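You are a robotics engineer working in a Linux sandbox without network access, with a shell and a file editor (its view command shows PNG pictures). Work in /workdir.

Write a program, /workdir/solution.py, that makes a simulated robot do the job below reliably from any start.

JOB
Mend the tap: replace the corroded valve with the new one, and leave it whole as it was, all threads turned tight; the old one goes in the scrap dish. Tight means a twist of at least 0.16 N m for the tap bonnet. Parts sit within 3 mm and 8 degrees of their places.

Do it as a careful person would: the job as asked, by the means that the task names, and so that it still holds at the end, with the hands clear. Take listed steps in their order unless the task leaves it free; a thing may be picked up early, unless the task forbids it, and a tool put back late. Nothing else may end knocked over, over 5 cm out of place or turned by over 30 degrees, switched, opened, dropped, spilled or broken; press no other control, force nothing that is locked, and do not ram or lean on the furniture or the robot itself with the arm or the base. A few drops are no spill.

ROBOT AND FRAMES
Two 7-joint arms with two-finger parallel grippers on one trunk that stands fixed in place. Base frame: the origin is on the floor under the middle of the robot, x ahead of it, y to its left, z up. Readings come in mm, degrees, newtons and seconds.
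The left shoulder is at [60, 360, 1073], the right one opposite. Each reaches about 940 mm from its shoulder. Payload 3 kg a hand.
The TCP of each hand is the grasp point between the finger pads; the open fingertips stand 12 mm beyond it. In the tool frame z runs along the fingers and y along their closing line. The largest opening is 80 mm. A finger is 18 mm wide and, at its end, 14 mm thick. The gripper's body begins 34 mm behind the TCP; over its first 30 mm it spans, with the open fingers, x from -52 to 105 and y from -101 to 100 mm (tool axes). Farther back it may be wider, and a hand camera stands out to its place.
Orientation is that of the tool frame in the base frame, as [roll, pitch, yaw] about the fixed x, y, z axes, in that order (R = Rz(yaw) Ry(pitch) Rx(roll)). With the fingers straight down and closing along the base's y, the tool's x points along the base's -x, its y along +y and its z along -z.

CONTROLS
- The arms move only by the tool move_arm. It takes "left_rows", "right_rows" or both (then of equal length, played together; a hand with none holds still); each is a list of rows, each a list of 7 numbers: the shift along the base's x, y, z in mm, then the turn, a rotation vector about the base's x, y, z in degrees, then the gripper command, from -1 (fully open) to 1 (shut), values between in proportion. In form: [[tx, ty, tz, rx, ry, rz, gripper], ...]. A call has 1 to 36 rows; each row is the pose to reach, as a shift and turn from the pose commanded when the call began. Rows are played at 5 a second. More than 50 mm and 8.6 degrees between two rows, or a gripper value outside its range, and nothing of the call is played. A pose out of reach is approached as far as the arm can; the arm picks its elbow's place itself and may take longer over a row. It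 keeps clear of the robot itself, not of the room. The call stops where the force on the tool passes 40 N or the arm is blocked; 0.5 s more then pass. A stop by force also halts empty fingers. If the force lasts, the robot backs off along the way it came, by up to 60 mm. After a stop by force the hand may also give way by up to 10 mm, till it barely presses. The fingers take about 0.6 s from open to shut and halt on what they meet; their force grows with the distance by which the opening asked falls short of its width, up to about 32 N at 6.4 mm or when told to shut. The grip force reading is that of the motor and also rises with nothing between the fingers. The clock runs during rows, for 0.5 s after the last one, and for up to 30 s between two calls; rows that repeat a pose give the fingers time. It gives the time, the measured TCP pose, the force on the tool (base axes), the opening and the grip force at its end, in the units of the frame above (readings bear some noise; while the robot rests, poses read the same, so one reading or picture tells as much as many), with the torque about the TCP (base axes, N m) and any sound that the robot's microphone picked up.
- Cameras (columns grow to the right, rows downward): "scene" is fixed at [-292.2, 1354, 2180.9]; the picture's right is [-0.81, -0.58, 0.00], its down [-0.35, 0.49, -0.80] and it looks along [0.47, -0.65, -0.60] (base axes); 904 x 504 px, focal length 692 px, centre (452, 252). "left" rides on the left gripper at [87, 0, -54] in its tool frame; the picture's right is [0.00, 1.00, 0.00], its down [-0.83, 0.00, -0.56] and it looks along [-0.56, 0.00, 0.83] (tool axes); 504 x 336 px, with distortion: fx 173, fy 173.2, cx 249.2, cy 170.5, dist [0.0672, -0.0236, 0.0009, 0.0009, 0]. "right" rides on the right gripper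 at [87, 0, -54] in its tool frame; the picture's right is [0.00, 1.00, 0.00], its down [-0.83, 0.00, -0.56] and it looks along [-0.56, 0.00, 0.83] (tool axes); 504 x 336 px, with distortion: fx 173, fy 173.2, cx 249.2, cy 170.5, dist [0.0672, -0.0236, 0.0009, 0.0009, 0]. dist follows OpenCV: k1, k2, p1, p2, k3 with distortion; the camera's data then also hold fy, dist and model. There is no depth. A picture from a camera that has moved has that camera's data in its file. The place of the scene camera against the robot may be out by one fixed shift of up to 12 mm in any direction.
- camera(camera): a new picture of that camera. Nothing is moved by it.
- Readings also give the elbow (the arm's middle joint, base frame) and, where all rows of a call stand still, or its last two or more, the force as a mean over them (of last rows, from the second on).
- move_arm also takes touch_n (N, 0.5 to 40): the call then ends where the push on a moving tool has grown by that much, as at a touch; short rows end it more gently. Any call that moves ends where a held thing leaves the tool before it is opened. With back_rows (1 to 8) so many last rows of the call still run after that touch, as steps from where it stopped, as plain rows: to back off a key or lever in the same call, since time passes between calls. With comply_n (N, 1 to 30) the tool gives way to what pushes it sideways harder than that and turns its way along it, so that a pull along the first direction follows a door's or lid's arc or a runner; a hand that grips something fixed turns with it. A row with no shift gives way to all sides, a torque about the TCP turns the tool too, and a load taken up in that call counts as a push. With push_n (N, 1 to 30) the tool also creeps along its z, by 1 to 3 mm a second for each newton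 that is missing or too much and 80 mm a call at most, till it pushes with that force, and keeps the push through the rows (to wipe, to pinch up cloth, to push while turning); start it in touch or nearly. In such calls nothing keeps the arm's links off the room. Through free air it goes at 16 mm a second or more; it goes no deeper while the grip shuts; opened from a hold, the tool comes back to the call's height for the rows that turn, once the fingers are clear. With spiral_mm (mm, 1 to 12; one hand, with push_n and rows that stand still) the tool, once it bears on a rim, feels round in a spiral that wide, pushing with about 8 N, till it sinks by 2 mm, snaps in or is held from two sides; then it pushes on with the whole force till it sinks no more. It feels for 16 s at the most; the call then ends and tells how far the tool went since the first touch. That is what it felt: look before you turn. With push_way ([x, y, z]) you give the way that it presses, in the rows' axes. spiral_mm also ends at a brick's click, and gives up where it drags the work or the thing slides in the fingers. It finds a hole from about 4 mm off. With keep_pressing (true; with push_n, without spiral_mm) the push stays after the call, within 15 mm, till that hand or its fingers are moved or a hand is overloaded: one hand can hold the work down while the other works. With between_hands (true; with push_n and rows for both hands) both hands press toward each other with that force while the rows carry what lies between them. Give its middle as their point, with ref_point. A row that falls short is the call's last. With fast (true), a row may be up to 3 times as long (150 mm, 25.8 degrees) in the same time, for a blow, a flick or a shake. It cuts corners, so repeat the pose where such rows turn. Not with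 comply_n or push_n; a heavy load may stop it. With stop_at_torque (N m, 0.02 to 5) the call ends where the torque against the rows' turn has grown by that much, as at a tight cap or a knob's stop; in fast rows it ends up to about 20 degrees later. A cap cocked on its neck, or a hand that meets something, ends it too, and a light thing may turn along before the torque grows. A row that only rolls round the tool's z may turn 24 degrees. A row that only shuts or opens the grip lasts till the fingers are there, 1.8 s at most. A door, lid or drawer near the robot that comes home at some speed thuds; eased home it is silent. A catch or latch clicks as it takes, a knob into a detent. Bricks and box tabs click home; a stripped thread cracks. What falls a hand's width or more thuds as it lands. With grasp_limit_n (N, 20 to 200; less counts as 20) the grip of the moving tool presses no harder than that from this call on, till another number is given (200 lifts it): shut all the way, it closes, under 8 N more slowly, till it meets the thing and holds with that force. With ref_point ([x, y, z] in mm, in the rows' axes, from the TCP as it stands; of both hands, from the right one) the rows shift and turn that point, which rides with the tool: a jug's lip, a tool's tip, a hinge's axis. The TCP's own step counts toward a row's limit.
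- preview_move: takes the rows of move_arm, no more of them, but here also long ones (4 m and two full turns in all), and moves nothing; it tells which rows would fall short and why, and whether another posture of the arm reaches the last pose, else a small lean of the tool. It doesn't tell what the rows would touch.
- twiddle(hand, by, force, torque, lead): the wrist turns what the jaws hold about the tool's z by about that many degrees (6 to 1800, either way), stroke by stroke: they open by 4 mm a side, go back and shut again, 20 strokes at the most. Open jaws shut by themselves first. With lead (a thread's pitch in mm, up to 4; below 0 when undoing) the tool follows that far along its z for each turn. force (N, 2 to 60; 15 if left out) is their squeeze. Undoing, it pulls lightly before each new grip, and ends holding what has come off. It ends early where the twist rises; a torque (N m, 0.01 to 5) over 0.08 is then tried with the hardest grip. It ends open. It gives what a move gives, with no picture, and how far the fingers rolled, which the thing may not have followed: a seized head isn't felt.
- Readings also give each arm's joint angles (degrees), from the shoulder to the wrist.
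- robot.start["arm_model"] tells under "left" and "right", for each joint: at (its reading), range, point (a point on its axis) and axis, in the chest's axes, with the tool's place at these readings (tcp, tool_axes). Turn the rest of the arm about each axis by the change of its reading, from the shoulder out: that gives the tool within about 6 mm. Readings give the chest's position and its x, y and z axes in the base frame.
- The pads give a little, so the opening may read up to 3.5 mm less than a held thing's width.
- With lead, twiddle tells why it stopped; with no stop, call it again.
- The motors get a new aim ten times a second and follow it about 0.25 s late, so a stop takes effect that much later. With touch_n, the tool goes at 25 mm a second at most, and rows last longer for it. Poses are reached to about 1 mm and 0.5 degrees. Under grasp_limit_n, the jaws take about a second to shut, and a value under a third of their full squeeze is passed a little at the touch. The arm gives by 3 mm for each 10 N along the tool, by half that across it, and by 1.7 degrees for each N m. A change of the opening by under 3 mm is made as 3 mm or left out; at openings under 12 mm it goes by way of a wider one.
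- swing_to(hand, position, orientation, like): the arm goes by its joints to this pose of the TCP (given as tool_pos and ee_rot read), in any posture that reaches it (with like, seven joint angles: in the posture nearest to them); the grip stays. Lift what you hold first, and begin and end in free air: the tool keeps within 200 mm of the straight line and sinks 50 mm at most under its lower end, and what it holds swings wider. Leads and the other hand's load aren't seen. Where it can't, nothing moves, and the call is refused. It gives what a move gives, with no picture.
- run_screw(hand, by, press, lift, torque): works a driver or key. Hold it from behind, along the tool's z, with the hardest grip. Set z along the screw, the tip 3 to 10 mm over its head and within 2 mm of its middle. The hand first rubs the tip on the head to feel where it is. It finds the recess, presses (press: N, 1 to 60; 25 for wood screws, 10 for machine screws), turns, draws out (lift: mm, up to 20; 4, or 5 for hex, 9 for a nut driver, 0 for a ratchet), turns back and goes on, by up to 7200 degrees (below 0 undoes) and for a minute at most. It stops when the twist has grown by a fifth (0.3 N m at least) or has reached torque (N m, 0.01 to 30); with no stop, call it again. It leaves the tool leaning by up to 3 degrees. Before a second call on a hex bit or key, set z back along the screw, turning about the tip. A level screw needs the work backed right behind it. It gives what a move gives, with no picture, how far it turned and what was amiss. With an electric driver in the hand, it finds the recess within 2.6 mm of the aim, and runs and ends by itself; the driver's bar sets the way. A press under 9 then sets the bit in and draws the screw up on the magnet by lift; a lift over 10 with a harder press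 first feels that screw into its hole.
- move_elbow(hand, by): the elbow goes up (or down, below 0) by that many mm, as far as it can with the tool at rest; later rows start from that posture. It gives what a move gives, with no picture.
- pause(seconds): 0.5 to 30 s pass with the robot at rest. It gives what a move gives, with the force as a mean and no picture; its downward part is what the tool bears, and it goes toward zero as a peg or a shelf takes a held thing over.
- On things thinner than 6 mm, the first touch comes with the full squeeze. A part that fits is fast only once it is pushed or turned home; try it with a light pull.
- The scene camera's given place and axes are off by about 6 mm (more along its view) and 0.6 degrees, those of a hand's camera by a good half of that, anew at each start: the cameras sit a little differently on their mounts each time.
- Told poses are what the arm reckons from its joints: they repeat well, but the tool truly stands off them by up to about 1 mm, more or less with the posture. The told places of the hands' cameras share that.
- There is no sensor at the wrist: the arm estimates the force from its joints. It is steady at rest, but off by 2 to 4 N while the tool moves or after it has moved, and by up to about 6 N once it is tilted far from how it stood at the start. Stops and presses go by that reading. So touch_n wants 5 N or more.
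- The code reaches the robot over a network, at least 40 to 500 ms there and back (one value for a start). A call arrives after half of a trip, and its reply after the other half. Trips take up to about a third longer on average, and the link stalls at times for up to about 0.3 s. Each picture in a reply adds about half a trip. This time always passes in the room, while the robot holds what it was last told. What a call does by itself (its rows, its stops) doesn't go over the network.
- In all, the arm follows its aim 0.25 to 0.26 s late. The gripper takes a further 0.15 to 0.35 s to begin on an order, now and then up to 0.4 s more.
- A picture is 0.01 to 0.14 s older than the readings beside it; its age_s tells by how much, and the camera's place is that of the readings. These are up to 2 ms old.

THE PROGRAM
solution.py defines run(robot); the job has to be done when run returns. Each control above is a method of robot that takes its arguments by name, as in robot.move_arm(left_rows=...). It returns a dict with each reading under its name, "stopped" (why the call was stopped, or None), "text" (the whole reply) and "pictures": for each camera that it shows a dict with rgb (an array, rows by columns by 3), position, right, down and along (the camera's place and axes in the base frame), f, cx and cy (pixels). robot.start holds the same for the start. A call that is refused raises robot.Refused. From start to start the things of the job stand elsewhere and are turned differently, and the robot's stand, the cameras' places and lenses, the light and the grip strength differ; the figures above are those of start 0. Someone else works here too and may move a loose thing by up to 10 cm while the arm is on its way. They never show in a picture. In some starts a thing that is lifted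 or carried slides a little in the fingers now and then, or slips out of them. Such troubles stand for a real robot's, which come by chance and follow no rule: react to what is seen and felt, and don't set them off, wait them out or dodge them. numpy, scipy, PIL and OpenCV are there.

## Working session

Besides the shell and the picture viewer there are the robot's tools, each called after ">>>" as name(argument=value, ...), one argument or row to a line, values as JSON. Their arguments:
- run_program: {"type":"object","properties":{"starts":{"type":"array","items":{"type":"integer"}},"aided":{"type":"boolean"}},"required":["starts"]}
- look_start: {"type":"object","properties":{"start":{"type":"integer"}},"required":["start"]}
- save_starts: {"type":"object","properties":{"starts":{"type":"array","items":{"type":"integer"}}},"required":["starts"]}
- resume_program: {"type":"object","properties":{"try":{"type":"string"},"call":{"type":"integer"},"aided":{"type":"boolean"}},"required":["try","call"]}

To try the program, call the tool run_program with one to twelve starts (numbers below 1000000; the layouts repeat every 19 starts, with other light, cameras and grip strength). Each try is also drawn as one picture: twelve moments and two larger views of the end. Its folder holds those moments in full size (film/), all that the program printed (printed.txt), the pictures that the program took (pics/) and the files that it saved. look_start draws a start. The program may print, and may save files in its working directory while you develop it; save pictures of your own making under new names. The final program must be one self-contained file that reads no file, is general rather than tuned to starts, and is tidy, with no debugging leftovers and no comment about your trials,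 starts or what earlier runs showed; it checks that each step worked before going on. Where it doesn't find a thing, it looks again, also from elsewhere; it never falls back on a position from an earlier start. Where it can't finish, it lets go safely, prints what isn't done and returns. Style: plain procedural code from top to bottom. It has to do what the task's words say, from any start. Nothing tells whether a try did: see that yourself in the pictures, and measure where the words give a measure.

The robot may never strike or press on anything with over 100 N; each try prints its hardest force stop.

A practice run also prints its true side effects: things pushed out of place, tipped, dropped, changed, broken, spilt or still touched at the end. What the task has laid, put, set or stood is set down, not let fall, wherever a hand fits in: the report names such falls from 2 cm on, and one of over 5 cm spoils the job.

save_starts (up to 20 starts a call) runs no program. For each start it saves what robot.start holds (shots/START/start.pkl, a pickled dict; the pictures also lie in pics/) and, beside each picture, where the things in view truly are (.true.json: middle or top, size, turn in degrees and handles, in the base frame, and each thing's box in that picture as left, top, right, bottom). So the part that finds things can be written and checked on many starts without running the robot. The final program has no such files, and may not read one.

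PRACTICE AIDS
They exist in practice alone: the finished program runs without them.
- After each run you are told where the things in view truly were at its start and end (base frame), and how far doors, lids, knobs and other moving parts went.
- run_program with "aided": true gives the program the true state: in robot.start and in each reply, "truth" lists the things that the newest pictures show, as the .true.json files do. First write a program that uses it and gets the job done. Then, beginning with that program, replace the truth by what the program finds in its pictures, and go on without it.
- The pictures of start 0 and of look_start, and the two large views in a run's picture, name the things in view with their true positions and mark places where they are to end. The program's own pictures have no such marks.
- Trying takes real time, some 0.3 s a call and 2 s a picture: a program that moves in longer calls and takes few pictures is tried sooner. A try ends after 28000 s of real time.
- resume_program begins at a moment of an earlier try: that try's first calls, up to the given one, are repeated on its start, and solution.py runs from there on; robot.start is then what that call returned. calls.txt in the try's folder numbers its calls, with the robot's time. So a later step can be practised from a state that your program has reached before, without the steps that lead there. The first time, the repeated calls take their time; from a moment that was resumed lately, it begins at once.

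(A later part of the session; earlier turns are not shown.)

```bash
cd /workdir && cat src/4_job.py
```

```text
# ---------------------------------------------------------------- finding

def look_over(xy, height, yaw):
    """Take a view of a spot from about this height and yaw; None if the hand can't get there."""
    options = box((0, 40, 80, 120), (0, 40, 80, 160), (0, -30, 30, -60, 60), (0, 20))
    plans = [[[*xy - back * heading(yaw + aside), height + up, yaw + aside, tilt]] for back, up, aside, tilt in options]
    best, spare = choose(plans, abs(options) @ [0.04, 0.04, 0.08, 0.1], now.gap)
    if spare < 0:
        return None
    travel(plans[best][0], settle=2)
    return top_view(picture())


def notice_moves(view, but):
    """Follow the other things that someone has moved."""
    for thing in THINGS:
        if thing is not but and thing.place is not None:
            quality, place = find(thing, [view])
            if quality > 0.75 and 30 < np.linalg.norm(place[:2] - thing.place[:2]) < 130:
                thing.place[:2] = place[:2]


def locate(thing):
    """Look at a thing where it should be, or else search the table, until views from two sides agree on its place."""
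    if not now.held:
        jaws(80)
    fallen = thing.fell_at is not None
    last = thing.fell_at if thing.place is None else thing.place[:2]
    lookouts = [(*last, yaw) for yaw in (-90, 0, 60)] if last is not None else []
    lookouts += LOOKOUTS
    sides = itertools.cycle(np.roll((15, -55, 60, -20, -100), -len(now.tried)))
    views, enough = [], 0.75 if thing is DISH else 0.55
    for _ in range(30):
        guess, thing.place = thing.place, None
        if guess is not None:
            view = look_over(guess[:2], 150 if thing is DISH else guess[2] + thing.height / 2 + 75, next(sides))
        elif lookouts:
            x, y, yaw = lookouts.pop(0)
            view = look_over(np.array([x, y]), 190, yaw)
        else:
            break
        quality, place = find(thing, [view], fallen) if view else (0, None)
        if quality < enough:
            views = []
            continue
        thing.place = place
        notice_moves(view, thing)
        if views:
            quality, place = find(thing, [view, views[-1]], fallen)
            if quality > enough:
                thing.place = place
                return place
        if guess is not None:
            views.append(view)
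    raise Stuck(f'the {thing.name} is not to be found')


def feel_top(pose, highest, lowest, gap=0):
    """The height at which the fingertips meet what is under a pose, or None if they meet nothing."""
    travel(raised(pose, highest + FINGERTIPS + 5 - pose[2]))
    jaws(gap)
    touched = lower(lowest + FINGERTIPS)
    top = measured()[2] - FINGERTIPS
    move(raised(here(), 8))
    return top if touched else None


def over_seat(thing):
    """How far a part stands over its seat on the tap, or None if it isn't there."""
    top = thing.seat + thing.height
    felt = feel_top(np.zeros(5), top + (12 if thing is BONNET else 22), top - 6, 14 if thing is BUSH else 0)
    return None if felt is None else felt - top


def find_tap():
    """Set the frame to the tap, by pictures and then by a touch on its handle; give the pictures."""
    now.frame, now.mount = np.zeros(4), np.zeros(6)
    move(raised(here(), max(1080 - here()[2], 0)))
    taken, stands = now.robot.start['pictures']['left'], list(STANDS)
    while not spot_tap(taken):
        if not stands:
            raise Stuck('the tap is not to be found')
        move([*stands.pop(0), 1080, 0, -20], settle=2)
        taken = picture()
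    pictures = []
    for pose in ([-60, 0, 340, 0, -20], [0, 0, 240, 0, 0], [0, 0, 170, 45, 0], [0, 0, 170, 0, 0], [0, 0, 170, -90, 0]):
        move(pose, settle=3)
        pictures.append(picture())
        count = calibrate(pictures)
    if count < 10:
        raise Stuck('the tap is not seen well enough')
    move([0, 0, 170, -90, 0])
    jaws(0)
    if not lower(TIGHT_TOP):
        raise Stuck('the handle is not felt where it is seen')
    now.frame[2] += measured()[2] - FINGERTIPS - TIGHT_TOP
    move(raised(here(), 15))
    calibrate(pictures, felt=True)
    return pictures


def survey():
    """Find the tap, the table round it, the dish and the new valve."""
    views = [top_view(taken) for taken in find_tap()]
    map_table(views)
    for thing in (DISH, NEW_VALVE):
        quality, place = max((find(thing, [view]) for view in views), key=lambda fit: fit[0])
        thing.place = place if quality > 0.75 else locate(thing)


# ---------------------------------------------------------------- handling

def opening_for(thing, width):
    return 70 if thing is BONNET else min(width + 22, 80)


def shut_at(pose, opening):
    """Come down to a pose with open jaws and shut them; tell the width of what they hold."""
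    jaws(opening)
    if np.linalg.norm((here() - pose)[:3]) > 6:
        travel(raised(pose, 35))
        if lower(pose[2], 4):
            if measured()[2] > pose[2] + 12:
                raise Mishap('the fingers met something on their way down')
            pose = raised(pose, max(measured()[2] + 1.5 - pose[2], 0))
    move(pose, settle=1)
    return jaws(0) + 0.5


def grip(thing, pose, width):
    if abs(shut_at(pose, opening_for(thing, width)) - width) > 3:
        raise Mishap(f'the jaws did not close on the {thing.name}')


def centre(thing, first, last):
    """Grip a standing part from two sides in turn, which brings it onto the hand's axis."""
    grip(thing, first, 52 if thing is BONNET else thing.width)
    grip(thing, last, thing.width)


def comes_loose():
    """Whether what the jaws hold follows a light pull."""
    before = measured()[2]
    return not move(raised(here(), 8), 2, touch_n=12) and measured()[2] > before + 3


def let_go(thing):
    jaws(opening_for(thing, reading('finger_gap')))
    move(raised(here(), 30))


def pose_over(spot, ground, yaw, tilt):
    """The pose at which the held thing rests on a spot."""
    points = now.load @ attitude([0, 0, 0, yaw, tilt]).as_matrix().T
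    return [*spot - points[:, :2].mean(0), ground - points[:, 2].min(), yaw, tilt]


def set_down(pose):
    """Carry the held thing to a pose, lower it until it rests, and let go."""
    thing = now.held
    travel(raised(pose, 35))
    middle = attitude(pose).apply(now.load.mean(0))[:2] + pose[:2]
    if not lower(pose[2] - 25):
        raise Mishap(f'the {thing.name} did not come to rest')
    thing.place, thing.fell_at = np.array([*middle, thing.height / 2, pose[3] + 90, 0]), None
    let_go(thing)


def put_aside(yaw):
    """Set the held thing on a free spot of the table, with the hand at about this yaw."""
    thing, spot, yaws = now.held, free_spot(now.held), np.arange(-180, 91, 15)
    plans = [[pose_over(spot, 0, other, now.level)] for other in yaws]
    best, spare = choose(plans, abs(yaws - yaw) / 15, opening_for(thing, thing.width))
    if spare < -20:
        raise Stuck(f'the {thing.name} cannot be set down')
    set_down(plans[best][0])


def grasps(thing):
    """The ways to take a thing as it lies: place on its axis, width, yaw, change of tilt that rights it, cost."""
    yaw, pitch = thing.place[3:]
    if pitch < 25:
        yaws = (yaw + 90, yaw - 90) if thing is BONNET else range(0, 360, 15)
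        return [(thing.hold + up - 9, thing.width, other, 0, up / 2) for up in (0, 3, 7) for other in yaws]
    if pitch > 155:
        return [(*thing.waist, other, swing, 0) for other in range(0, 360, 30) for swing in (-90, 90)]
    return [grasp for askew in (0, -15, 15, -30, 30, -45, 45) for side in (-1, 1)
            for grasp in ((*thing.waist, yaw + askew + 90 - 90 * side, side * pitch, abs(askew) / 3),
                          (thing.height / 2, thing.height, yaw + askew / 3 + 90 * side, 0, 4 + abs(askew) / 3))]


def pick_up(thing):
    """Take a thing from where there is room for the hand, if it can be so as to stand it up."""
    axis = spin(*thing.place[3:]).apply([0, 0, 1])
    ground = max(corners_of(thing, thing.place)[:, 2].min(), 0)
    plans, widths, swings, costs = [], [], [], []
    for (along, width, yaw, swing, cost), tilt in itertools.product(grasps(thing), (0, 10, -10, 20, -20, 40, -35, -55)):
        point = thing.place[:3] + axis * (along - thing.height / 2)
        yaw, tilt = (yaw + 225) % 360 - 225, np.clip(tilt, *tilt_range(max(point[2] + 3, 15)))
        fingers = attitude([0, 0, 0, yaw, tilt]).apply([0, 0, 1])
        tips = -FINGERTIPS * fingers[2] + FINGER_WIDTH / 2 * np.hypot(*fingers[:2])
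        x, y, z = point - 6 * fingers
        done = np.clip(tilt + swing, *tilt_range(along + 2)) - tilt
        rights = swing and abs(swing - done) < 22 and thing is not OLD_VALVE
        cost += sum(6 for tried in now.tried if abs(tried[3] - yaw) < 25 and abs(tried[4] - tilt) < 15)
        plans.append([[x, y, max(z, ground + tips + 1), yaw, tilt]])
        widths.append(width)
        swings.append(done if rights else 0)
        costs.append(cost + (abs(swing - done) / 10 if rights else 14 + abs(tilt) / 10) + abs(yaw + 20) / 60)
    best, spare = choose(plans, np.array(costs), [opening_for(thing, width) for width in widths], [thing])
    now.tried.append(here() if best is None else plans[best][0])
    if spare < -40:
        raise Mishap(f'the hand cannot get at the {thing.name}')
    width = shut_at(plans[best][0], opening_for(thing, widths[best]))
    if width < 4:
        raise Mishap(f'the jaws did not close on the {thing.name}')
    hold(thing, thing.place, swings[best] if abs(width - widths[best]) < 3 else 0)
    if not comes_loose():
        thing.fell_at = here()[:2]
        let_go(thing)
        raise Mishap(f'the {thing.name} does not come loose')
    now.tried.clear()


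def feel_bush(first, last):
    """Tell by touch how the bush stands or lies, which pictures hardly show; False if that stays unclear."""
    top = feel_top(first, 28, BUSH.height - 6)
    if top is None:
        raise Mishap('the guide bush is not felt where it is seen')
    if top < BUSH.height + 2.5:
        BUSH.place[4] = 180 * (shut_at(raised(first, 5), 46) < 20)
        return True

    # Lying, it is narrowest from end to end; and of its two ends, the thin one is the foot.
    poses = [raised(pose, -5) for pose in (first, last)]
    widths = [shut_at(pose, 50) for pose in poses]
    if min(widths) > 21 or not 21 < max(widths) < 24.5:
        return False
    across = poses[np.argmax(widths)]
    foot_ahead = shut_at(across + [*14 * heading(across[3]), 0, 0, 0], 46) < 20
    BUSH.place[2:] = BUSH.width / 2, across[3] + 180 * foot_ahead, 90
    return True


def take_from_tap(thing, yaw):
    """Take hold of a part if it is felt on the tap; tell whether it was."""
    rise = over_seat(thing) if thing.place is None else None
    if rise is not None:
        grip(thing, [0, 0, thing.seat + thing.hold + rise, yaw, 0], thing.width)
        hold(thing, [0, 0, thing.seat + thing.height / 2 + rise, yaw + 90, 0])
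    now.stack = thing.under
    return rise is not None


def fetch(thing):
    """Take a part off the table, upright and on the hand's axis; move it first if it lies badly for that."""
    for aside in (thing.yaw, -60, 30, -120) * 3:
        if now.held:
            put_aside(aside)
        place = locate(thing)
        lasts = place[3] + np.arange(-450, 360, 180) if thing is BONNET else np.arange(-180, 91, 15)
        options = box(lasts, (-90, 90))
        plans = [[[*place[:2], thing.hold, yaw, 0] for yaw in np.linspace(last + by, last, 7)] for last, by in options]
        costs = abs(options[:, 0] - thing.yaw) / 30 + abs(options.sum(1) + 45) / 90
        best, spare = choose(plans, costs, opening_for(thing, thing.width), [thing])
        free = spare > 5 and corners_of(thing, place)[:, 2].min() < 3
        if thing is BUSH:
            place[4] = 0
            free = free and feel_bush(plans[best][0], plans[best][-1])
        if free and place[4] < 25:
            centre(thing, plans[best][0], plans[best][-1])
            return hold(thing, place)
        pick_up(thing)
    raise Stuck(f'the {thing.name} cannot be taken straight')


def put_in(thing):
    """Lower the held part onto the tap, feeling round where it catches, and let go."""
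    for offset in [np.zeros(2)] + [1.2 * heading(thing.yaw + way) for way in (180, 0, 240, 60, 120, 300)]:
        move(raised(here(), 4))
        move([*offset, *here()[2:]], settle=3)
        lower(thing.seat + thing.hold - 5, 2)
        if measured()[2] - thing.hold < thing.seat + 4:
            break
    if measured()[2] - thing.hold > thing.caught:
        raise Mishap(f'the {thing.name} did not go in')
    let_go(thing)


# ---------------------------------------------------------------- the job

def unscrew_bonnet():
    """Turn the bonnet by whole turns until it gives to a light pull."""
    height = TIGHT_TOP - BONNET.height + BONNET.hold
    grip(BONNET, [0, 0, height, -90, 0], BONNET.width)

    # The jaws draw the hand onto the middle of the handle, which tells where the tap's axis is.
    x = measured()[0]
    move([0, 0, height, 0, 0], settle=3)
    now.frame[:3] = to_base([x, measured()[1], 0])
    move([0, 0, height, 45, 0])
    height += PITCH * 135 / 360
    for _ in range(7):
        for _ in range(2):
            grip(BONNET, [0, 0, height, -135, 0], BONNET.width)
            move([0, 0, height, 45, 0])
            height = min(height + PITCH / 2, BONNET.seat + BONNET.hold)
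        if comes_loose():
            now.stack = BONNET.under
            return hold(BONNET, [0, 0, here()[2] - BONNET.hold + BONNET.height / 2, 135, 0])
        move([0, 0, height, 45, 0])
    raise Stuck('the bonnet does not come off')


def clear_away(thing, yaw):
    """Stand a part of the tap on the table."""
    if not now.held and not take_from_tap(thing, yaw):
        locate(thing)
        pick_up(thing)
    put_aside(thing.yaw)


def scrap_old_valve():
    """Set the corroded valve in the dish, and see that it is there."""
    locate(DISH)
    if not now.held and not take_from_tap(OLD_VALVE, 0):
        if in_dish(locate(OLD_VALVE)):
            return
        pick_up(OLD_VALVE)
    options = box((0, -20, 20), (0, -12, 12), range(-90, 31, 15), (0, 10, 20, 30))
    plans = [[pose_over(DISH.place[:2] + spin(DISH.place[3]).apply([x, y, 0])[:2], 4, yaw, tilt)]
             for x, y, yaw, tilt in options]
    best, spare = choose(plans, abs(options - [0, 0, -20, 0]) @ [0.1, 0.15, 0.02, 0.2], 30, [DISH])
    if spare < -25:
        raise Stuck('the scrap dish is out of reach')
    set_down(plans[best][0])
    locate(DISH)
    if not in_dish(locate(OLD_VALVE)):
        raise Mishap('the corroded valve is not in the dish')


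def fit(thing):
    """Put a part from the table onto the tap, and see that it is down on its seat."""
    rise = None if now.held or thing.place is not None else over_seat(thing)
    if rise is None:
        fetch(thing)
        travel([0, 0, thing.under + thing.hold + 12, thing.yaw, 0])
        put_in(thing)
        rise = over_seat(thing)
    for slack in (1.2, 2.5, 2.5):
        if rise is None:
            thing.fell_at = np.zeros(2)
            raise Mishap(f'the {thing.name} is not on the tap')
        if rise < slack:
            now.stack = max(now.stack, thing.seat + thing.height)
            return
        height = thing.seat + thing.hold + rise
        centre(thing, [0, 0, height, -90 - thing.yaw, 0], [0, 0, height, thing.yaw, 0])
        put_in(thing)
        rise = over_seat(thing)
    take_from_tap(thing, thing.yaw)
    raise Mishap(f'the {thing.name} does not go down to its seat')


def screw_down_bonnet():
    """Turn the bonnet until it stands firm against two more twists, and check that it is down."""
    thread = (BONNET.seat + BONNET.height - TIGHT_TOP) / PITCH * 360
    firm = 0
    for _ in range(22):
        yaw = (BONNET.yaw - now.turned + 120) % 180 - 120
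        height = BONNET.seat + BONNET.hold - PITCH * min(now.turned + 90, thread) / 360
        grip(BONNET, [0, 0, height, yaw, 0], BONNET.width)
        flat = reading('finger_gap')
        end = yaw - 8 if firm else -135
        brisk = np.clip(thread - 50 - now.turned, 0, yaw - end)
        met = (move([0, 0, height, yaw - brisk, 0], stop_at_torque=TWIST)
               or move([0, 0, height, end, 0], turn=2, stop_at_torque=TWIST))

        # A handle that doesn't follow the hand pries the jaws apart.
        pried = np.degrees(np.arctan2(max(reading('finger_gap') - flat, 0), FINGER_WIDTH))
        stroke = yaw - here()[3] - pried
        now.turned += stroke
        firm = 1 + firm * (stroke < 4) if met or pried > 3 else 0
        if firm > 2:
            let_go(BONNET)
            top = feel_top(np.zeros(5), now.stack, TIGHT_TOP - 6)
            if top is not None and top < TIGHT_TOP + 1.5:
                return
    raise Stuck('the bonnet does not come tight')


def attempt(step, *arguments):
    """Do a step; after a mishap, draw back and do it again from how things then are."""
    for tries in range(TRIES):
        try:
            if tries:
                draw_back(30)
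            return step(*arguments)
        except Mishap as mishap:
            print(f'Mishap: {mishap}.')
    raise Stuck('too many mishaps')


def draw_back(by):
    if not now.held:
        jaws(min(reading('finger_gap') + 22, 80))
    move(raised(here(), by))


def use_hand(hand):
    now.hand, now.gap, now.aim = hand, 80, np.zeros(5)
    start_from_reading()


def park_right_hand():
    use_hand('right')
    move(raised(here(), max(1100 - here()[2], 0)))
    move([380, -480, 1150, 0, 0])
    use_hand('left')


def run(robot):
    now.robot, now.reply, now.held, now.wood = robot, robot.start, None, None
    now.frame, now.mount, now.stack = np.zeros(4), np.zeros(6), TIGHT_TOP
    now.floor, now.tried, now.turned = np.zeros((len(MAP_X), len(MAP_Y)), bool), [], 0
    for thing in THINGS:
        thing.place = thing.fell_at = None
    steps = [('make room for the left arm', park_right_hand),
             ('find the tap, the dish and the new valve', survey),
             ('unscrew the bonnet', unscrew_bonnet),
             ('take off the bonnet', clear_away, BONNET, 45),
             ('take out the guide bush', clear_away, BUSH, 0),
             ('put the corroded valve in the dish', scrap_old_valve),
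             ('put in the new valve', fit, NEW_VALVE),
             ('put back the guide bush', fit, BUSH),
             ('put on the bonnet', fit, BONNET),
             ('screw the bonnet tight', screw_down_bonnet)]
    try:
        while steps:
            attempt(*steps[0][1:])
            steps.pop(0)
        print('The tap is mended.')
    except (Stuck, robot.Refused) as trouble:
        print(f'Stopped: {trouble}. Not done: {"; ".join(step[0] for step in steps)}.')
    with contextlib.suppress(Stuck, robot.Refused):
        if now.held:
            put_aside(now.held.yaw)
    with contextlib.suppress(Stuck, robot.Refused):
        if now.held:
            lower(0)
            let_go(now.held)
        draw_back(100)
```

```bash
cd /workdir && cat dev/tail.py dev/stress.py dev/ed.py; cat dev/seg.sh dev/ol.sh
```

```text
# ================================================================ development only
import sys as _sys, pickle as _pickle, traceback as _tb, time as _time
_LOG, _TRACE, _DEPTH = [], [], [0]
def _s(v):
    if isinstance(v, SimpleNamespace): return getattr(v, 'name', 'view')
    if isinstance(v, (float, np.floating)): return '%.2f' % v
    if isinstance(v, np.ndarray): return '[' + ' '.join('%.1f' % x for x in v.ravel()[:10]) + ']' if v.size <= 40 else 'arr'
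    if isinstance(v, (list, tuple)): return '(' + ' '.join(map(_s, v)) + ')' if len(v) < 8 else 'list%d' % len(v)
    if isinstance(v, dict): return 'dict'
    return getattr(v, '__name__', str(v))
def _t(text): _TRACE.append('%6.1f %s%s' % (now.reply['time'] if hasattr(now, 'reply') else 0, ' ' * _DEPTH[0], text))
def _wrap(name):
    f = globals()[name]
    def g(*a, **k):
        if name == 'find' and _sys._getframe(1).f_code.co_name == 'notice_moves': return f(*a, **k)
        quiet = name in _QUIET
        if not quiet: _t('> %s %s' % (name, ' '.join(map(_s, a))))
        _DEPTH[0] += 1
        t0 = _time.process_time()
        try:
            r = f(*a, **k)
        except Exception as e:
            _DEPTH[0] -= 1; _t('! %s %r' % (name, e)); raise
        _DEPTH[0] -= 1
        if quiet or r is not None: _t('< %s %s = %s (%.1fs)' % (name, ' '.join(map(_s, a)) if quiet else '', _s(r), _time.process_time() - t0))
        return r
    g.__name__ = name
    globals()[name] = g
_QUIET = ('find', 'choose', 'spot_tap', 'free_spot')
_SKIP = ('opening_for', 'pose_over', 'grasps', 'notice_moves')
_FIRST = free_spot.__code__.co_firstlineno
for _n, _f in list(globals().items()):
    if getattr(_f, '__code__', None) and not _n.startswith('_') and _n != 'run' and _n not in _SKIP and _f.__code__.co_filename == _s.__code__.co_filename and (_n in _QUIET or _f.__code__.co_firstlineno > _FIRST):
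        _wrap(_n)
class _Proxy:
    def __init__(self, robot):
        self._r, self.start, self.Refused, self._n = robot, robot.start, robot.Refused, 0
    def __getattr__(self, name):
        def call(**k):
            r = getattr(self._r, name)(**k)
            self._n += 1
            if name == 'camera':
                state = {a: (dict(b) if isinstance(b, dict) else np.copy(b) if isinstance(b, np.ndarray) else b) for a, b in vars(now).items() if a in ('frame', 'mount', 'wood', 'neutral', 'stack', 'gap')}
                state['places'] = {t.name: None if t.place is None else t.place.copy() for t in THINGS}
                _LOG.append(('cam', dict(r, pose=now.reply, state=state, call=self._n)))
                tr = ['%s %s y%d t%d' % (t['name'], _s(from_base(t['centre'])), t['yaw'] - now.frame[3], t['tilt']) for t in r.get('truth') or [] if t['name'] in ('new valve', 'corroded valve', 'guide bush', 'tap bonnet', 'scrap dish') and 'centre' in t]
                _t('#%d CAM%d %s' % (self._n, sum(t == 'cam' for t, _ in _LOG) - 1, '; '.join(tr)))
            elif name != 'preview_move':
                _LOG.append((name, r))
                old, now.reply = now.reply, r
                extra = [l for l in r['text'].split('\n') if l.strip() and not l.startswith(('left_', 'right_', 'chest', 'time', 'left joints', 'right joints'))]
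                rows = k.get(now.hand + '_rows')
                m = measured()
                err = _s(np.array(reading('tool_pos')) - now.aim[:3] - rows[-1][:3]) if rows and not r['stopped'] else ''
                _t('#%d %s e%s g%.1f F%s T%.2f %s %s' % (self._n, _s(m), err, reading('finger_gap'), _s(np.array(reading('wrist_force'))), reading('torque')[2], (r['stopped'] or '')[:60], ' | '.join(extra)[:int(1e3)]))
            elif 'fall short' in r['text']:
                _t('#%d preview %s' % (self._n, r['text'][:150].replace('\n', ' ')))
            return r
        return call
_run = run
def run(robot):
    _LOG.append(('start', robot.start))
    try:
        _run(_Proxy(robot))
    except Exception:
        print(_tb.format_exc()[-900:])
    finally:
        _LOG.append(('maps', {a: getattr(now, a, None) for a in ('wall', 'table', 'floor', 'inland')}))
        _LOG[-1][1]['inland'] = None if _LOG[-1][1]['inland'] is None else _LOG[-1][1]['inland'].astype(np.float16)
        _pickle.dump(_LOG, open('log.pkl', 'wb'))
        open('trace.txt', 'w').write('\n'.join(_TRACE) + '\n')


# ================================================================ development only: own drops, to test the recovery
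_rng = np.random.default_rng()
def _drop(thing):
    fetch(thing)
    start = here()
    high = thing.under + thing.hold + 12
    mode = _rng.choice(['way', 'way', 'near', 'near', 'tilt'])
    if mode == 'way':
        k = _rng.uniform(0.1, 0.8); xy = start[:2] * (1 - k)
    elif mode == 'near':
        xy = start[:2] / np.linalg.norm(start[:2]) * _rng.uniform(12, 45)
    else:
        xy = start[:2]
    pose = np.array([*xy, high, thing.yaw, 0 if mode != 'tilt' else _rng.choice([-25, 25])])
    move(raised(start, high - start[2]))
    _t('DROP %s %s %s' % (thing.name, mode, _s(pose)))
    if mode == 'way':
        now.gap, now.held = 60, None
        move(pose)
    else:
        move(pose)
        jaws(60)
    thing.fell_at = here()[:2]
    print('drop', thing.name, mode)
    draw_back(30)
_fit = fit
_left = {'new valve': 2, 'guide bush': 2, 'bonnet': 2}
def fit(thing):
    while _left[thing.name]:
        if not now.held and thing.place is None and over_seat(thing) is not None:
            break
        _drop(thing)
        _left[thing.name] -= 1
    _fit(thing)
def sub(p,a,b):
    s=open(p).read(); assert s.count(a)==1,(p,a,s.count(a)); open(p,'w').write(s.replace(a,b))
def cut(p,a,b,new):
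    s=open(p).read(); i=s.index(a); j=s.index(b,i) if b else len(s); open(p,'w').write(s[:i]+new+s[j:])
H,S,M,J=['/workdir/src/'+n for n in('1_head.py','2_see.py','3_move.py','4_job.py')]
#!/bin/sh
# seg.sh run t0 t1 : calls between two times, short
awk -v a=$2 -v b=$3 '$1>=a && $1<=b' /workdir/runs/$1/trace.txt | grep -v -E "shut_at|look_over|> attempt|! attempt" | sed -E 's/ +/ /g; s/ e\[[^]]*\]//; s/stopped in row ([0-9]+) \(left hand\): the force on the tool changed.*/TOUCH/; s/stopped in row ([0-9]+) \(left hand\): the torque.*/TQ/; s/stopped in row ([0-9]+) \(left hand\): the held.*/SLIP/; s/ F\[[^]]*\]//; s/scrap dish \[[^;]*;?//; s/ \([0-9.]+s\)//' | cut -c1-${4:-170}
#!/bin/sh
# outline of a run: only the upper levels of the trace
grep -v -E "^ *[0-9.]+ +#[0-9]+ \[|shut_at|> grip|look_over|< choose|> attempt|> let_go|CAM|> feel_top|< feel_top|> over_seat" /workdir/runs/$1/trace.txt | sed -E 's/ +/ /g' | cut -c1-${2:-130}
```

>>> run_program(
  starts=[0,1,2,3,4,5,6,7],
  aided=true,
)

```text
start 0: the program ran to its end; ended at 1997 s after 1437 calls; force stops 0; side effects: none; picture: runs/025_start0/film.png
truly, at the start (base frame, mm): new valve middle [651.0, 87.0, 762.0], turned -177.0 degrees; tap bonnet middle [730.0, 140.0, 842.0], turned -90.0 degrees; scrap top [684.0, -100.0, 744.0], turned -83.0 degrees; scrap dish middle [684.0, -100.0, 751.0], turned -83.0 degrees
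truly, at the end (base frame, mm): new valve middle [730.0, 139.0, 820.0], turned -30.0 degrees; guide bush middle [730.0, 140.0, 820.0], turned 124.0 degrees; tap bonnet middle [730.0, 140.0, 842.0], turned -92.0 degrees; corroded valve middle [684.0, -99.0, 766.0], turned -105.0 degrees; scrap top [684.0, -100.0, 744.0], turned -83.0 degrees; tap leaflet middle [872.0, 36.0, 873.0], turned -91.0 degrees; scrap dish middle [684.0, -100.0, 751.0], turned -83.0 degrees; siphon leaflet middle [921.0, 490.0, 873.0], turned 90.0 degrees; square iron post middle [1120.0, 65.0, 813.0], turned 90.0 degrees
drop new valve near
drop new valve tilt
drop guide bush near
Mishap: the jaws did not close on the guide bush.
Mishap: the jaws did not close on the guide bush.
drop guide bush near
Mishap: the hand did not get to its aim (stopped in row 1 (left hand): the held thing left the tool; the commanded pose is now the measured one).
Mishap: the jaws did not close on the bonnet.
drop bonnet near
drop bonnet near
The tap is mended.

start 1: the program ran to its end; ended at 1582 s after 964 calls; force stops 0; side effects: none; picture: runs/025_start1/film.png
truly, at the start (base frame, mm): new valve middle [590.0, -20.0, 762.0], turned 103.0 degrees; tap bonnet middle [730.0, 140.0, 842.0], turned -90.0 degrees; scrap top [753.0, -70.0, 744.0], turned -88.0 degrees; scrap dish middle [753.0, -70.0, 751.0], turned -88.0 degrees
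truly, at the end (base frame, mm): tap bonnet middle [730.0, 140.0, 842.0], turned -91.0 degrees; corroded valve middle [747.0, -73.0, 766.0], turned -99.0 degrees; scrap top [753.0, -70.0, 744.0], turned -88.0 degrees; tap leaflet middle [939.0, -1.0, 873.0], turned -87.0 degrees; scrap dish middle [753.0, -70.0, 751.0], turned -88.0 degrees; siphon leaflet middle [921.0, 490.0, 873.0], turned 90.0 degrees
drop new valve tilt
drop new valve way
drop guide bush near
Mishap: the guide bush slipped out of the fingers.
Mishap: the jaws did not close on the guide bush.
drop guide bush way
Mishap: the guide bush slipped out of the fingers.
Mishap: the jaws did not close on the bonnet.
drop bonnet way
drop bonnet way
The tap is mended.

start 2: the program ran to its end; ended at 873 s after 692 calls; force stops 0; side effects: ct bush on the floor; picture: runs/025_start2/film.png
truly, at the start (base frame, mm): new valve middle [546.0, 11.0, 762.0], turned 55.0 degrees; tap bonnet middle [680.0, 190.0, 842.0], turned -90.0 degrees; scrap top [710.0, -80.0, 744.0], turned -90.0 degrees; scrap dish middle [710.0, -80.0, 751.0], turned -90.0 degrees; tap leaflet middle [890.0, 82.0, 873.0], turned -93.0 degrees
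truly, at the end (base frame, mm): new valve middle [679.0, 189.0, 820.0], turned -75.0 degrees; tap bonnet middle [659.0, 470.0, 772.0], turned -90.0 degrees; corroded valve middle [709.0, -108.0, 751.0], turned 117.0 degrees; scrap top [713.0, -116.0, 744.0], turned -79.0 degrees; tap leaflet middle [890.0, 82.0, 873.0], turned -93.0 degrees; scrap dish middle [713.0, -116.0, 751.0], turned -79.0 degrees
Mishap: the corroded valve slipped out of the fingers.
Mishap: the fingers met something on their way down.
Mishap: the fingers met something on their way down.
Mishap: the fingers met something on their way down.
Mishap: the fingers met something on their way down.
Mishap: the fingers met something on their way down.
drop new valve near
drop new valve near
Mishap: the new valve slipped out of the fingers.
drop guide bush near
Mishap: the jaws did not close on the guide bush.
Stopped: the guide bush is not to be found. Not done: put back the guide bush; put on the bonnet; screw the bonnet tight.

start 3: the program ran to its end; ended at 577 s after 425 calls; force stops 0; side effects: none; picture: runs/025_start3/film.png
truly, at the start (base frame, mm): new valve middle [451.0, 114.0, 762.0], turned 153.0 degrees; tap bonnet middle [380.0, 90.0, 842.0], turned -90.0 degrees; scrap top [410.0, -180.0, 744.0], turned -90.0 degrees; tap leaflet middle [587.0, -23.0, 873.0], turned -87.0 degrees; siphon leaflet middle [571.0, 440.0, 873.0], turned 90.0 degrees; siphon flask middle [770.0, -160.0, 823.0], turned -90.0 degrees; scrap dish middle [410.0, -180.0, 751.0], turned -90.0 degrees; parts holder middle [770.0, -78.0, 768.0], turned 90.0 degrees; siphon foot middle [770.0, 190.0, 768.0], turned 90.0 degrees; ring arm middle [760.0, 424.0, 746.0], turned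 90.0 degrees
truly, at the end (base frame, mm): new valve middle [380.0, 90.0, 820.0], turned -160.0 degrees; guide bush middle [342.0, 80.0, 757.0], turned -92.0 degrees; tap bonnet middle [300.0, -170.0, 772.0], turned -90.0 degrees; corroded valve middle [387.0, -202.0, 766.0], turned -75.0 degrees; scrap top [410.0, -180.0, 744.0], turned -90.0 degrees; tap leaflet middle [587.0, -23.0, 873.0], turned -87.0 degrees; scrap dish middle [410.0, -180.0, 751.0], turned -90.0 degrees
drop new valve way
drop new valve way
drop guide bush near
Stopped: the guide bush is not to be found. Not done: put back the guide bush; put on the bonnet; screw the bonnet tight.

start 4: the program ran to its end; ended at 1272 s after 909 calls; force stops 0; side effects: none; picture: runs/025_start4/film.png
truly, at the start (base frame, mm): new valve middle [628.0, -58.0, 762.0], turned 116.0 degrees; tap bonnet middle [686.0, 78.0, 842.0], turned -135.0 degrees; scrap top [454.0, -57.0, 744.0], turned -4.0 degrees; tap leaflet middle [701.0, -180.0, 873.0], turned -137.0 degrees; siphon flask middle [785.0, -375.0, 823.0], turned -135.0 degrees; scrap dish middle [454.0, -57.0, 751.0], turned -4.0 degrees
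truly, at the end (base frame, mm): new valve middle [685.0, 77.0, 820.0], turned -176.0 degrees; guide bush middle [686.0, 77.0, 820.0], turned -9.0 degrees; tap bonnet middle [686.0, 78.0, 842.0], turned -137.0 degrees; corroded valve middle [454.0, -57.0, 766.0], turned -137.0 degrees; scrap top [454.0, -57.0, 744.0], turned -4.0 degrees; tap leaflet middle [701.0, -180.0, 873.0], turned -137.0 degrees; scrap dish middle [454.0, -57.0, 751.0], turned -4.0 degrees; siphon leaflet middle [1069.0, 190.0, 873.0], turned 45.0 degrees; square iron post middle [909.0, -251.0, 813.0], turned 45.0 degrees
drop new valve way
Mishap: the new valve slipped out of the fingers.
drop new valve way
drop guide bush way
drop guide bush near
Mishap: the jaws did not close on the guide bush.
drop bonnet way
drop bonnet way
The tap is mended.

start 5: the program ran to its end; ended at 1176 s after 796 calls; force stops 0; side effects: none; picture: runs/025_start5/film.png
truly, at the start (base frame, mm): new valve middle [590.0, 8.0, 762.0], turned -74.0 degrees; tap bonnet middle [630.0, 140.0, 842.0], turned -90.0 degrees; scrap top [660.0, -130.0, 744.0], turned -90.0 degrees; scrap dish middle [660.0, -130.0, 751.0], turned -90.0 degrees; siphon leaflet middle [821.0, 490.0, 873.0], turned 90.0 degrees; tap leaflet middle [843.0, 7.0, 873.0], turned -88.0 degrees
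truly, at the end (base frame, mm): new valve middle [630.0, 140.0, 820.0], turned 47.0 degrees; guide bush middle [630.0, 140.0, 820.0], turned 132.0 degrees; tap bonnet middle [630.0, 140.0, 842.0], turned 89.0 degrees; corroded valve middle [639.0, -143.0, 766.0], turned -104.0 degrees; scrap top [660.0, -131.0, 744.0], turned -90.0 degrees; tap leaflet middle [843.0, 7.0, 873.0], turned -88.0 degrees; scrap dish middle [660.0, -131.0, 751.0], turned -90.0 degrees; siphon leaflet middle [821.0, 490.0, 873.0], turned 90.0 degrees; square iron post middle [1020.0, 65.0, 813.0], turned 90.0 degrees
drop new valve near
drop new valve near
Mishap: the guide bush slipped out of the fingers.
drop guide bush way
drop guide bush way
drop bonnet way
Mishap: the hand did not get to its aim (out of reach).
drop bonnet way
The tap is mended.

start 6: the program ran to its end; ended at 2237 s after 1530 calls; force stops 1, the hardest at 40 N; side effects: none; picture: runs/025_start6/film.png
truly, at the start (base frame, mm): new valve middle [605.0, 56.0, 762.0], turned -168.0 degrees; tap bonnet middle [730.0, 140.0, 842.0], turned -90.0 degrees; scrap top [684.0, -120.0, 744.0], turned -63.0 degrees; scrap dish middle [684.0, -120.0, 751.0], turned -63.0 degrees; tap leaflet middle [883.0, 17.0, 873.0], turned -85.0 degrees
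truly, at the end (base frame, mm): new valve middle [731.0, 140.0, 820.0], turned 78.0 degrees; guide bush middle [579.0, 271.0, 751.0], turned -71.0 degrees; tap bonnet middle [690.0, 420.0, 772.0], turned -90.0 degrees; corroded valve middle [684.0, -120.0, 766.0], turned -105.0 degrees; scrap top [684.0, -120.0, 744.0], turned -63.0 degrees; tap leaflet middle [883.0, 17.0, 873.0], turned -85.0 degrees; siphon leaflet middle [921.0, 490.0, 873.0], turned 90.0 degrees; scrap dish middle [684.0, -120.0, 751.0], turned -63.0 degrees
Mishap: the guide bush slipped out of the fingers.
drop new valve tilt
drop new valve way
drop guide bush way
Mishap: the jaws did not close on the guide bush.
Mishap: the guide bush slipped out of the fingers.
Mishap: the guide bush slipped out of the fingers.
Mishap: the hand did not get to its aim (stopped in row 1 (left hand): the force on the tool passed its limit at 40 N (the readings are from after the stop); the commanded pose is now the measured one).
Mishap: the guide bush slipped out of the fingers.
Mishap: the guide bush slipped out of the fingers.
Mishap: the guide bush slipped out of the fingers.
Mishap: the jaws did not close on the guide bush.
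Mishap: the jaws did not close on the guide bush.
Mishap: the jaws did not close on the guide bush.
Stopped: too many mishaps. Not done: put back the guide bush; put on the bonnet; screw the bonnet tight.

start 7: the program ran to its end; ended at 766 s after 524 calls; force stops 0; side effects: ct bush on the floor; picture: runs/025_start7/film.png
truly, at the start (base frame, mm): new valve middle [535.0, 99.0, 762.0], turned -25.0 degrees; tap bonnet middle [680.0, 140.0, 842.0], turned -90.0 degrees; scrap top [647.0, -111.0, 744.0], turned -171.0 degrees; scrap dish middle [647.0, -111.0, 751.0], turned -171.0 degrees
truly, at the end (base frame, mm): new valve middle [681.0, 140.0, 820.0], turned -177.0 degrees; guide bush middle [471.0, 384.0, 9.0], turned 106.0 degrees; tap bonnet middle [640.0, 420.0, 772.0], turned -90.0 degrees; corroded valve middle [646.0, -112.0, 766.0], turned -105.0 degrees; scrap top [647.0, -111.0, 744.0], turned -171.0 degrees; scrap dish middle [647.0, -111.0, 751.0], turned -171.0 degrees; tap leaflet middle [863.0, 10.0, 873.0], turned -91.0 degrees
drop new valve way
drop new valve near
drop guide bush near
Mishap: the jaws did not close on the guide bush.
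Mishap: the fingers met something on their way down.
Stopped: the guide bush is not to be found. Not done: put back the guide bush; put on the bonnet; screw the bonnet tight.
```

```bash
cd /workdir && cat dev/ev.py; for s in 2 7; do echo == $s; python dev/ev.py 025_start$s "guide bush" "DROP guide" | head -60; done
```

```text
# events after a time: truth of one thing when it changes, and the main decisions
import sys,re
run,name,t0=sys.argv[1],sys.argv[2],sys.argv[3]
t1=float(sys.argv[4]) if len(sys.argv)>4 else 1e9
L=open(f'/workdir/runs/{run}/trace.txt').read().split('\n')
if not t0[0].isdigit(): t0=next(float(l.split()[0]) for l in L if re.search(t0,l))
t0=float(t0); last=None; prev=''
for l in L:
    if not l.strip(): continue
    t=float(l.split()[0])
    if t<t0 or t>t1: continue
    r=re.sub(r' +',' ',l[7:]).strip(); r=re.sub(r' \([\d.]+s\)','',r)
    if 'CAM' in r:
        m=re.search(name+r' (\[[^;]*)',r)
        if m and m[1]!=last: print('%.0f %s TRUE %s'%(t,r.split()[1],m[1])); last=m[1]
    elif re.match(r'(DROP|< locate|> grip|> set_down|< shut_at|< over_seat|> put_in|< free_spot|> pick_up)',r): print('%.0f %s'%(t,re.sub(r'(\.\d)\d',r'\1',r.replace(name,''))))
    elif r.startswith('!') and not prev.startswith('!'): print('%.0f %s'%(t,r))
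    elif r.startswith('< choose') and 'list160' not in r: print('%.0f ch %s'%(t,r.split('=')[-1]))
    elif 'left the tool' in r or ('force on the tool changed' in r): print('%.0f %s %s'%(t,'SLIP' if 'left the' in r else 'touch',r.split(']')[0].split('[')[1]))
    elif 'preview' in r and 'preview' not in prev: print('%.0f %s'%(t,r[:130]))
    prev=r
== 2
687 DROP  near [-22.0 38.0 135.5 0.0 0.0]
722 < locate = [-30.0 -60.2 14.5 179.8 112.3]
722 ch  (16 -64.50)
722 > pick_up 
722 ch  (387 3.19)
732 < shut_at = 0.5
732 ! pick_up Mishap('the jaws did not close on the guide bush')
871 ! locate Stuck('the guide bush is not to be found')
== 7
500 DROP  near [-17.3 24.3 135.5 0.0 0.0]
588 < locate = [-28.0 -71.1 12.0 180.1 90.0]
588 ch  (14 -64.50)
588 > pick_up 
588 ch  (387 -0.58)
600 < shut_at = 0.5
600 ! pick_up Mishap('the jaws did not close on the guide bush')
662 < locate = [-27.7 -33.0 12.0 178.6 90.0]
662 ch  (12 -73.41)
662 > pick_up 
662 ch  (389 -17.36)
671 touch -31.6 -32.8 57.8 0.0 37.6
671 ! shut_at Mishap('the fingers met something on their way down')
764 CAM61 TRUE [-208.6 244.4 -730.7] y105 t180
764 ! locate Stuck('the guide bush is not to be found')
```

```bash
cd /workdir && for s in 3 6; do echo == $s; python dev/ev.py 025_start$s "guide bush" "DROP guide" | grep -v "^[0-9]* ch" | head -150; done
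```

```text
== 3
440 DROP  near [-38.2 -10.8 135.5 0.0 0.0]
459 CAM25 TRUE [-38.1 -10.0 16.9] y-92 t0
575 ! locate Stuck('the guide bush is not to be found')
== 6
596 DROP  way [-27.6 39.1 135.5 0.0 0.0]
616 CAM30 TRUE [-71.0 100.3 8.7] y-34 t0
627 < locate = [-71.1 100.3 9.5 0.0 0.0]
627 > pick_up 
639 < shut_at = 0.5
639 ! pick_up Mishap('the jaws did not close on the guide bush')
647 CAM33 TRUE [-62.0 150.3 8.7] y-34 t0
654 < locate = [-61.1 150.3 9.5 0.0 0.0]
654 > pick_up 
669 < shut_at = 23.9
671 < free_spot  = [-100.0 140.0]
671 > set_down (-100.0 140.0 18.5 -60 0.0)
674 SLIP -99.9 141.0 53.1 -59.8 0.2
674 ! set_down Mishap('the guide bush slipped out of the fingers')
694 CAM35 TRUE [-51.0 165.3 10.7] y-65 t90
706 < locate = [-51.2 165.6 12.0 24.7 90.0]
706 > pick_up 
717 < shut_at = 19.4
719 < free_spot  = [-100.0 140.0]
719 > set_down (-100.0 140.0 18.5 -60 0.0)
722 SLIP -100.5 140.3 53.3 -59.9 0.3
722 ! set_down Mishap('the guide bush slipped out of the fingers')
741 CAM38 TRUE [-72.0 153.3 10.7] y-61 t90
753 < locate = [-71.7 153.5 12.0 28.2 90.0]
753 > pick_up 
764 < shut_at = 19.4
766 < free_spot  = [-100.0 140.0]
766 > set_down (-100.0 140.0 18.5 -60 0.0)
772 touch -100.5 140.9 20.9 -59.8 0.3
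780 CAM41 TRUE [-100.0 140.3 10.7] y-60 t90
786 < locate = [-100.2 140.7 12.0 27.2 90.0]
794 touch -100.8 141.3 34.4 -89.6 0.5
802 ! shut_at Mishap('the hand did not get to its aim (stopped in row 1 (left hand): the force on the tool passed its limit at 40 N (the readings are from after the stop); the commanded pose is now the measured one)')
810 CAM43 TRUE [-100.0 143.3 10.7] y-89 t90
815 < locate = [-100.4 143.7 12.0 0.6 90.0]
824 touch -100.6 143.5 34.3 -89.5 0.4
832 < shut_at = 19.4
838 < shut_at = 22.2
846 < shut_at = 22.2
846 > pick_up 
855 < shut_at = 22.2
856 < free_spot  = [-100.0 140.0]
856 > set_down (-97.9 136.4 18.0 -60 0.0)
860 SLIP -97.5 140.8 52.9 -24.8 0.2
860 ! set_down Mishap('the guide bush slipped out of the fingers')
879 CAM45 TRUE [-65.0 140.3 8.7] y-81 t180
891 < locate = [-66.6 141.4 9.5 0.0 0.0]
900 touch -66.1 140.9 31.1 -89.9 0.0
908 < shut_at = 16.2
908 > pick_up 
922 < shut_at = 23.3
924 < free_spot  = [-100.0 140.0]
924 > set_down (-104.3 137.4 18.0 -150 -46.2)
936 touch -104.7 137.5 17.6 -150.4 -46.0
947 CAM48 TRUE [-103.0 141.3 10.7] y118 t90
952 < locate = [-102.9 141.7 12.0 30.2 90.0]
960 touch -103.2 141.7 34.1 -90.0 0.1
970 < shut_at = 19.4
975 < shut_at = 22.2
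983 < shut_at = 22.2
983 > pick_up 
992 < shut_at = 22.2
994 < free_spot  = [-100.0 140.0]
994 > set_down (-96.0 141.0 18.0 15 0.0)
1001 touch -96.6 141.9 17.9 15.2 0.1
1008 CAM50 TRUE [-98.0 141.3 10.7] y105 t90
1014 < locate = [-98.3 142.1 12.0 16.6 90.0]
1022 touch -99.1 142.3 34.3 -89.9 0.2
1030 < shut_at = 19.4
1036 < shut_at = 22.2
1044 < shut_at = 0.5
1044 > pick_up 
1054 < shut_at = 22.2
1055 < free_spot  = [-100.0 140.0]
1055 > set_down (-103.0 138.2 18.6 -150 -46.2)
1068 touch -103.6 137.6 14.8 -150.1 -46.1
1079 CAM52 TRUE [-101.0 139.3 8.7] y-39 t180
1084 < locate = [-102.4 141.2 9.5 0.0 0.0]
1092 touch -102.6 141.6 31.1 -89.9 0.2
1101 < shut_at = 16.6
1101 > pick_up 
1112 < shut_at = 23.3
1113 < free_spot  = [-100.0 140.0]
1113 > set_down (-104.3 137.4 17.9 -150 -46.2)
1125 touch -105.0 137.0 19.4 -150.1 -45.8
1136 CAM54 TRUE [-98.0 140.3 10.7] y121 t90
1142 < locate = [-98.7 140.8 12.0 29.9 90.0]
1150 touch -99.3 141.1 34.1 -89.8 -0.0
1159 < shut_at = 25.3
1164 < shut_at = 25.3
1164 > pick_up 
1169 < shut_at = 26.0
1170 < free_spot  = [-100.0 140.0]
1170 > set_down (-100.0 140.0 18.5 -60 0.0)
1178 touch -100.2 140.4 21.9 -59.8 0.3
1185 CAM56 TRUE [-93.0 145.3 10.7] y45 t90
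1190 < locate = [-92.8 146.0 12.0 317.5 90.0]
1199 touch -93.3 145.9 34.3 -89.8 0.1
1207 < shut_at = 26.4
1212 < shut_at = 26.4
1212 > pick_up 
1216 < shut_at = 26.0
1218 < free_spot  = [-100.0 140.0]
1218 > set_down (-100.0 140.0 18.5 15 0.0)
1225 touch -100.8 140.3 20.3 15.0 0.5
1230 CAM58 TRUE [-103.0 149.3 10.7] y59 t90
1236 < locate = [-102.8 149.6 12.0 328.5 90.0]
1244 touch -103.3 149.6 34.3 -90.0 0.2
1253 < shut_at = 19.4
1258 < shut_at = 22.2
1267 < shut_at = 22.2
1267 > pick_up 
1276 < shut_at = 22.2
1277 < free_spot  = [-100.0 140.0]
1277 > set_down (-103.9 138.9 18.0 -165 0.0)
1288 touch -105.3 138.9 17.6 -165.1 0.1
1301 CAM60 TRUE [-102.0 140.3 10.7] y-75 t90
1306 < locate = [-101.3 141.0 12.0 198.0 90.0]
1314 touch -102.0 141.0 34.1 -89.9 0.2
1323 < shut_at = 19.4
1328 < shut_at = 22.2
1336 < shut_at = 15.9
1336 > pick_up 
1346 < shut_at = 22.2
1347 < free_spot  = [-100.0 140.0]
1347 > set_down (-103.0 138.2 18.6 -150 -46.2)
1354 SLIP -104.6 139.2 73.5 -130.6 -35.9
1354 ! set_down Mishap('the guide bush slipped out of the fingers')
1375 CAM62 TRUE [-82.0 182.3 8.7] y-139 t180
1387 < locate = [-84.2 184.0 9.5 0.0 0.0]
1387 > pick_up 
1399 < shut_at = 21.8
1400 < free_spot  = [-100.0 140.0]
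1400 > set_down (-100.0 140.0 18.5 -60 0.0)
1407 touch -100.4 140.3 18.7 -59.9 0.1
1419 < locate = [-100.7 140.1 9.5 0.0 0.0]
1428 touch -101.1 140.4 31.2 -89.7 0.2
1437 < shut_at = 16.2
1437 > pick_up 
1447 < shut_at = 23.3
1448 < free_spot  = [-100.0 140.0]
1448 > set_down (-104.3 137.4 17.9 -150 -46.2)
1460 touch -105.2 138.1 18.8 -150.0 -46.2
1471 CAM67 TRUE [-100.0 136.3 10.7] y119 t90
1477 < locate = [-100.0 137.0 12.0 29.1 90.0]
1485 touch -100.3 136.9 34.4 -74.7 0.0
1493 < shut_at = 19.4
1499 < shut_at = 22.2
1507 < shut_at = 0.5
1507 > pick_up 
```

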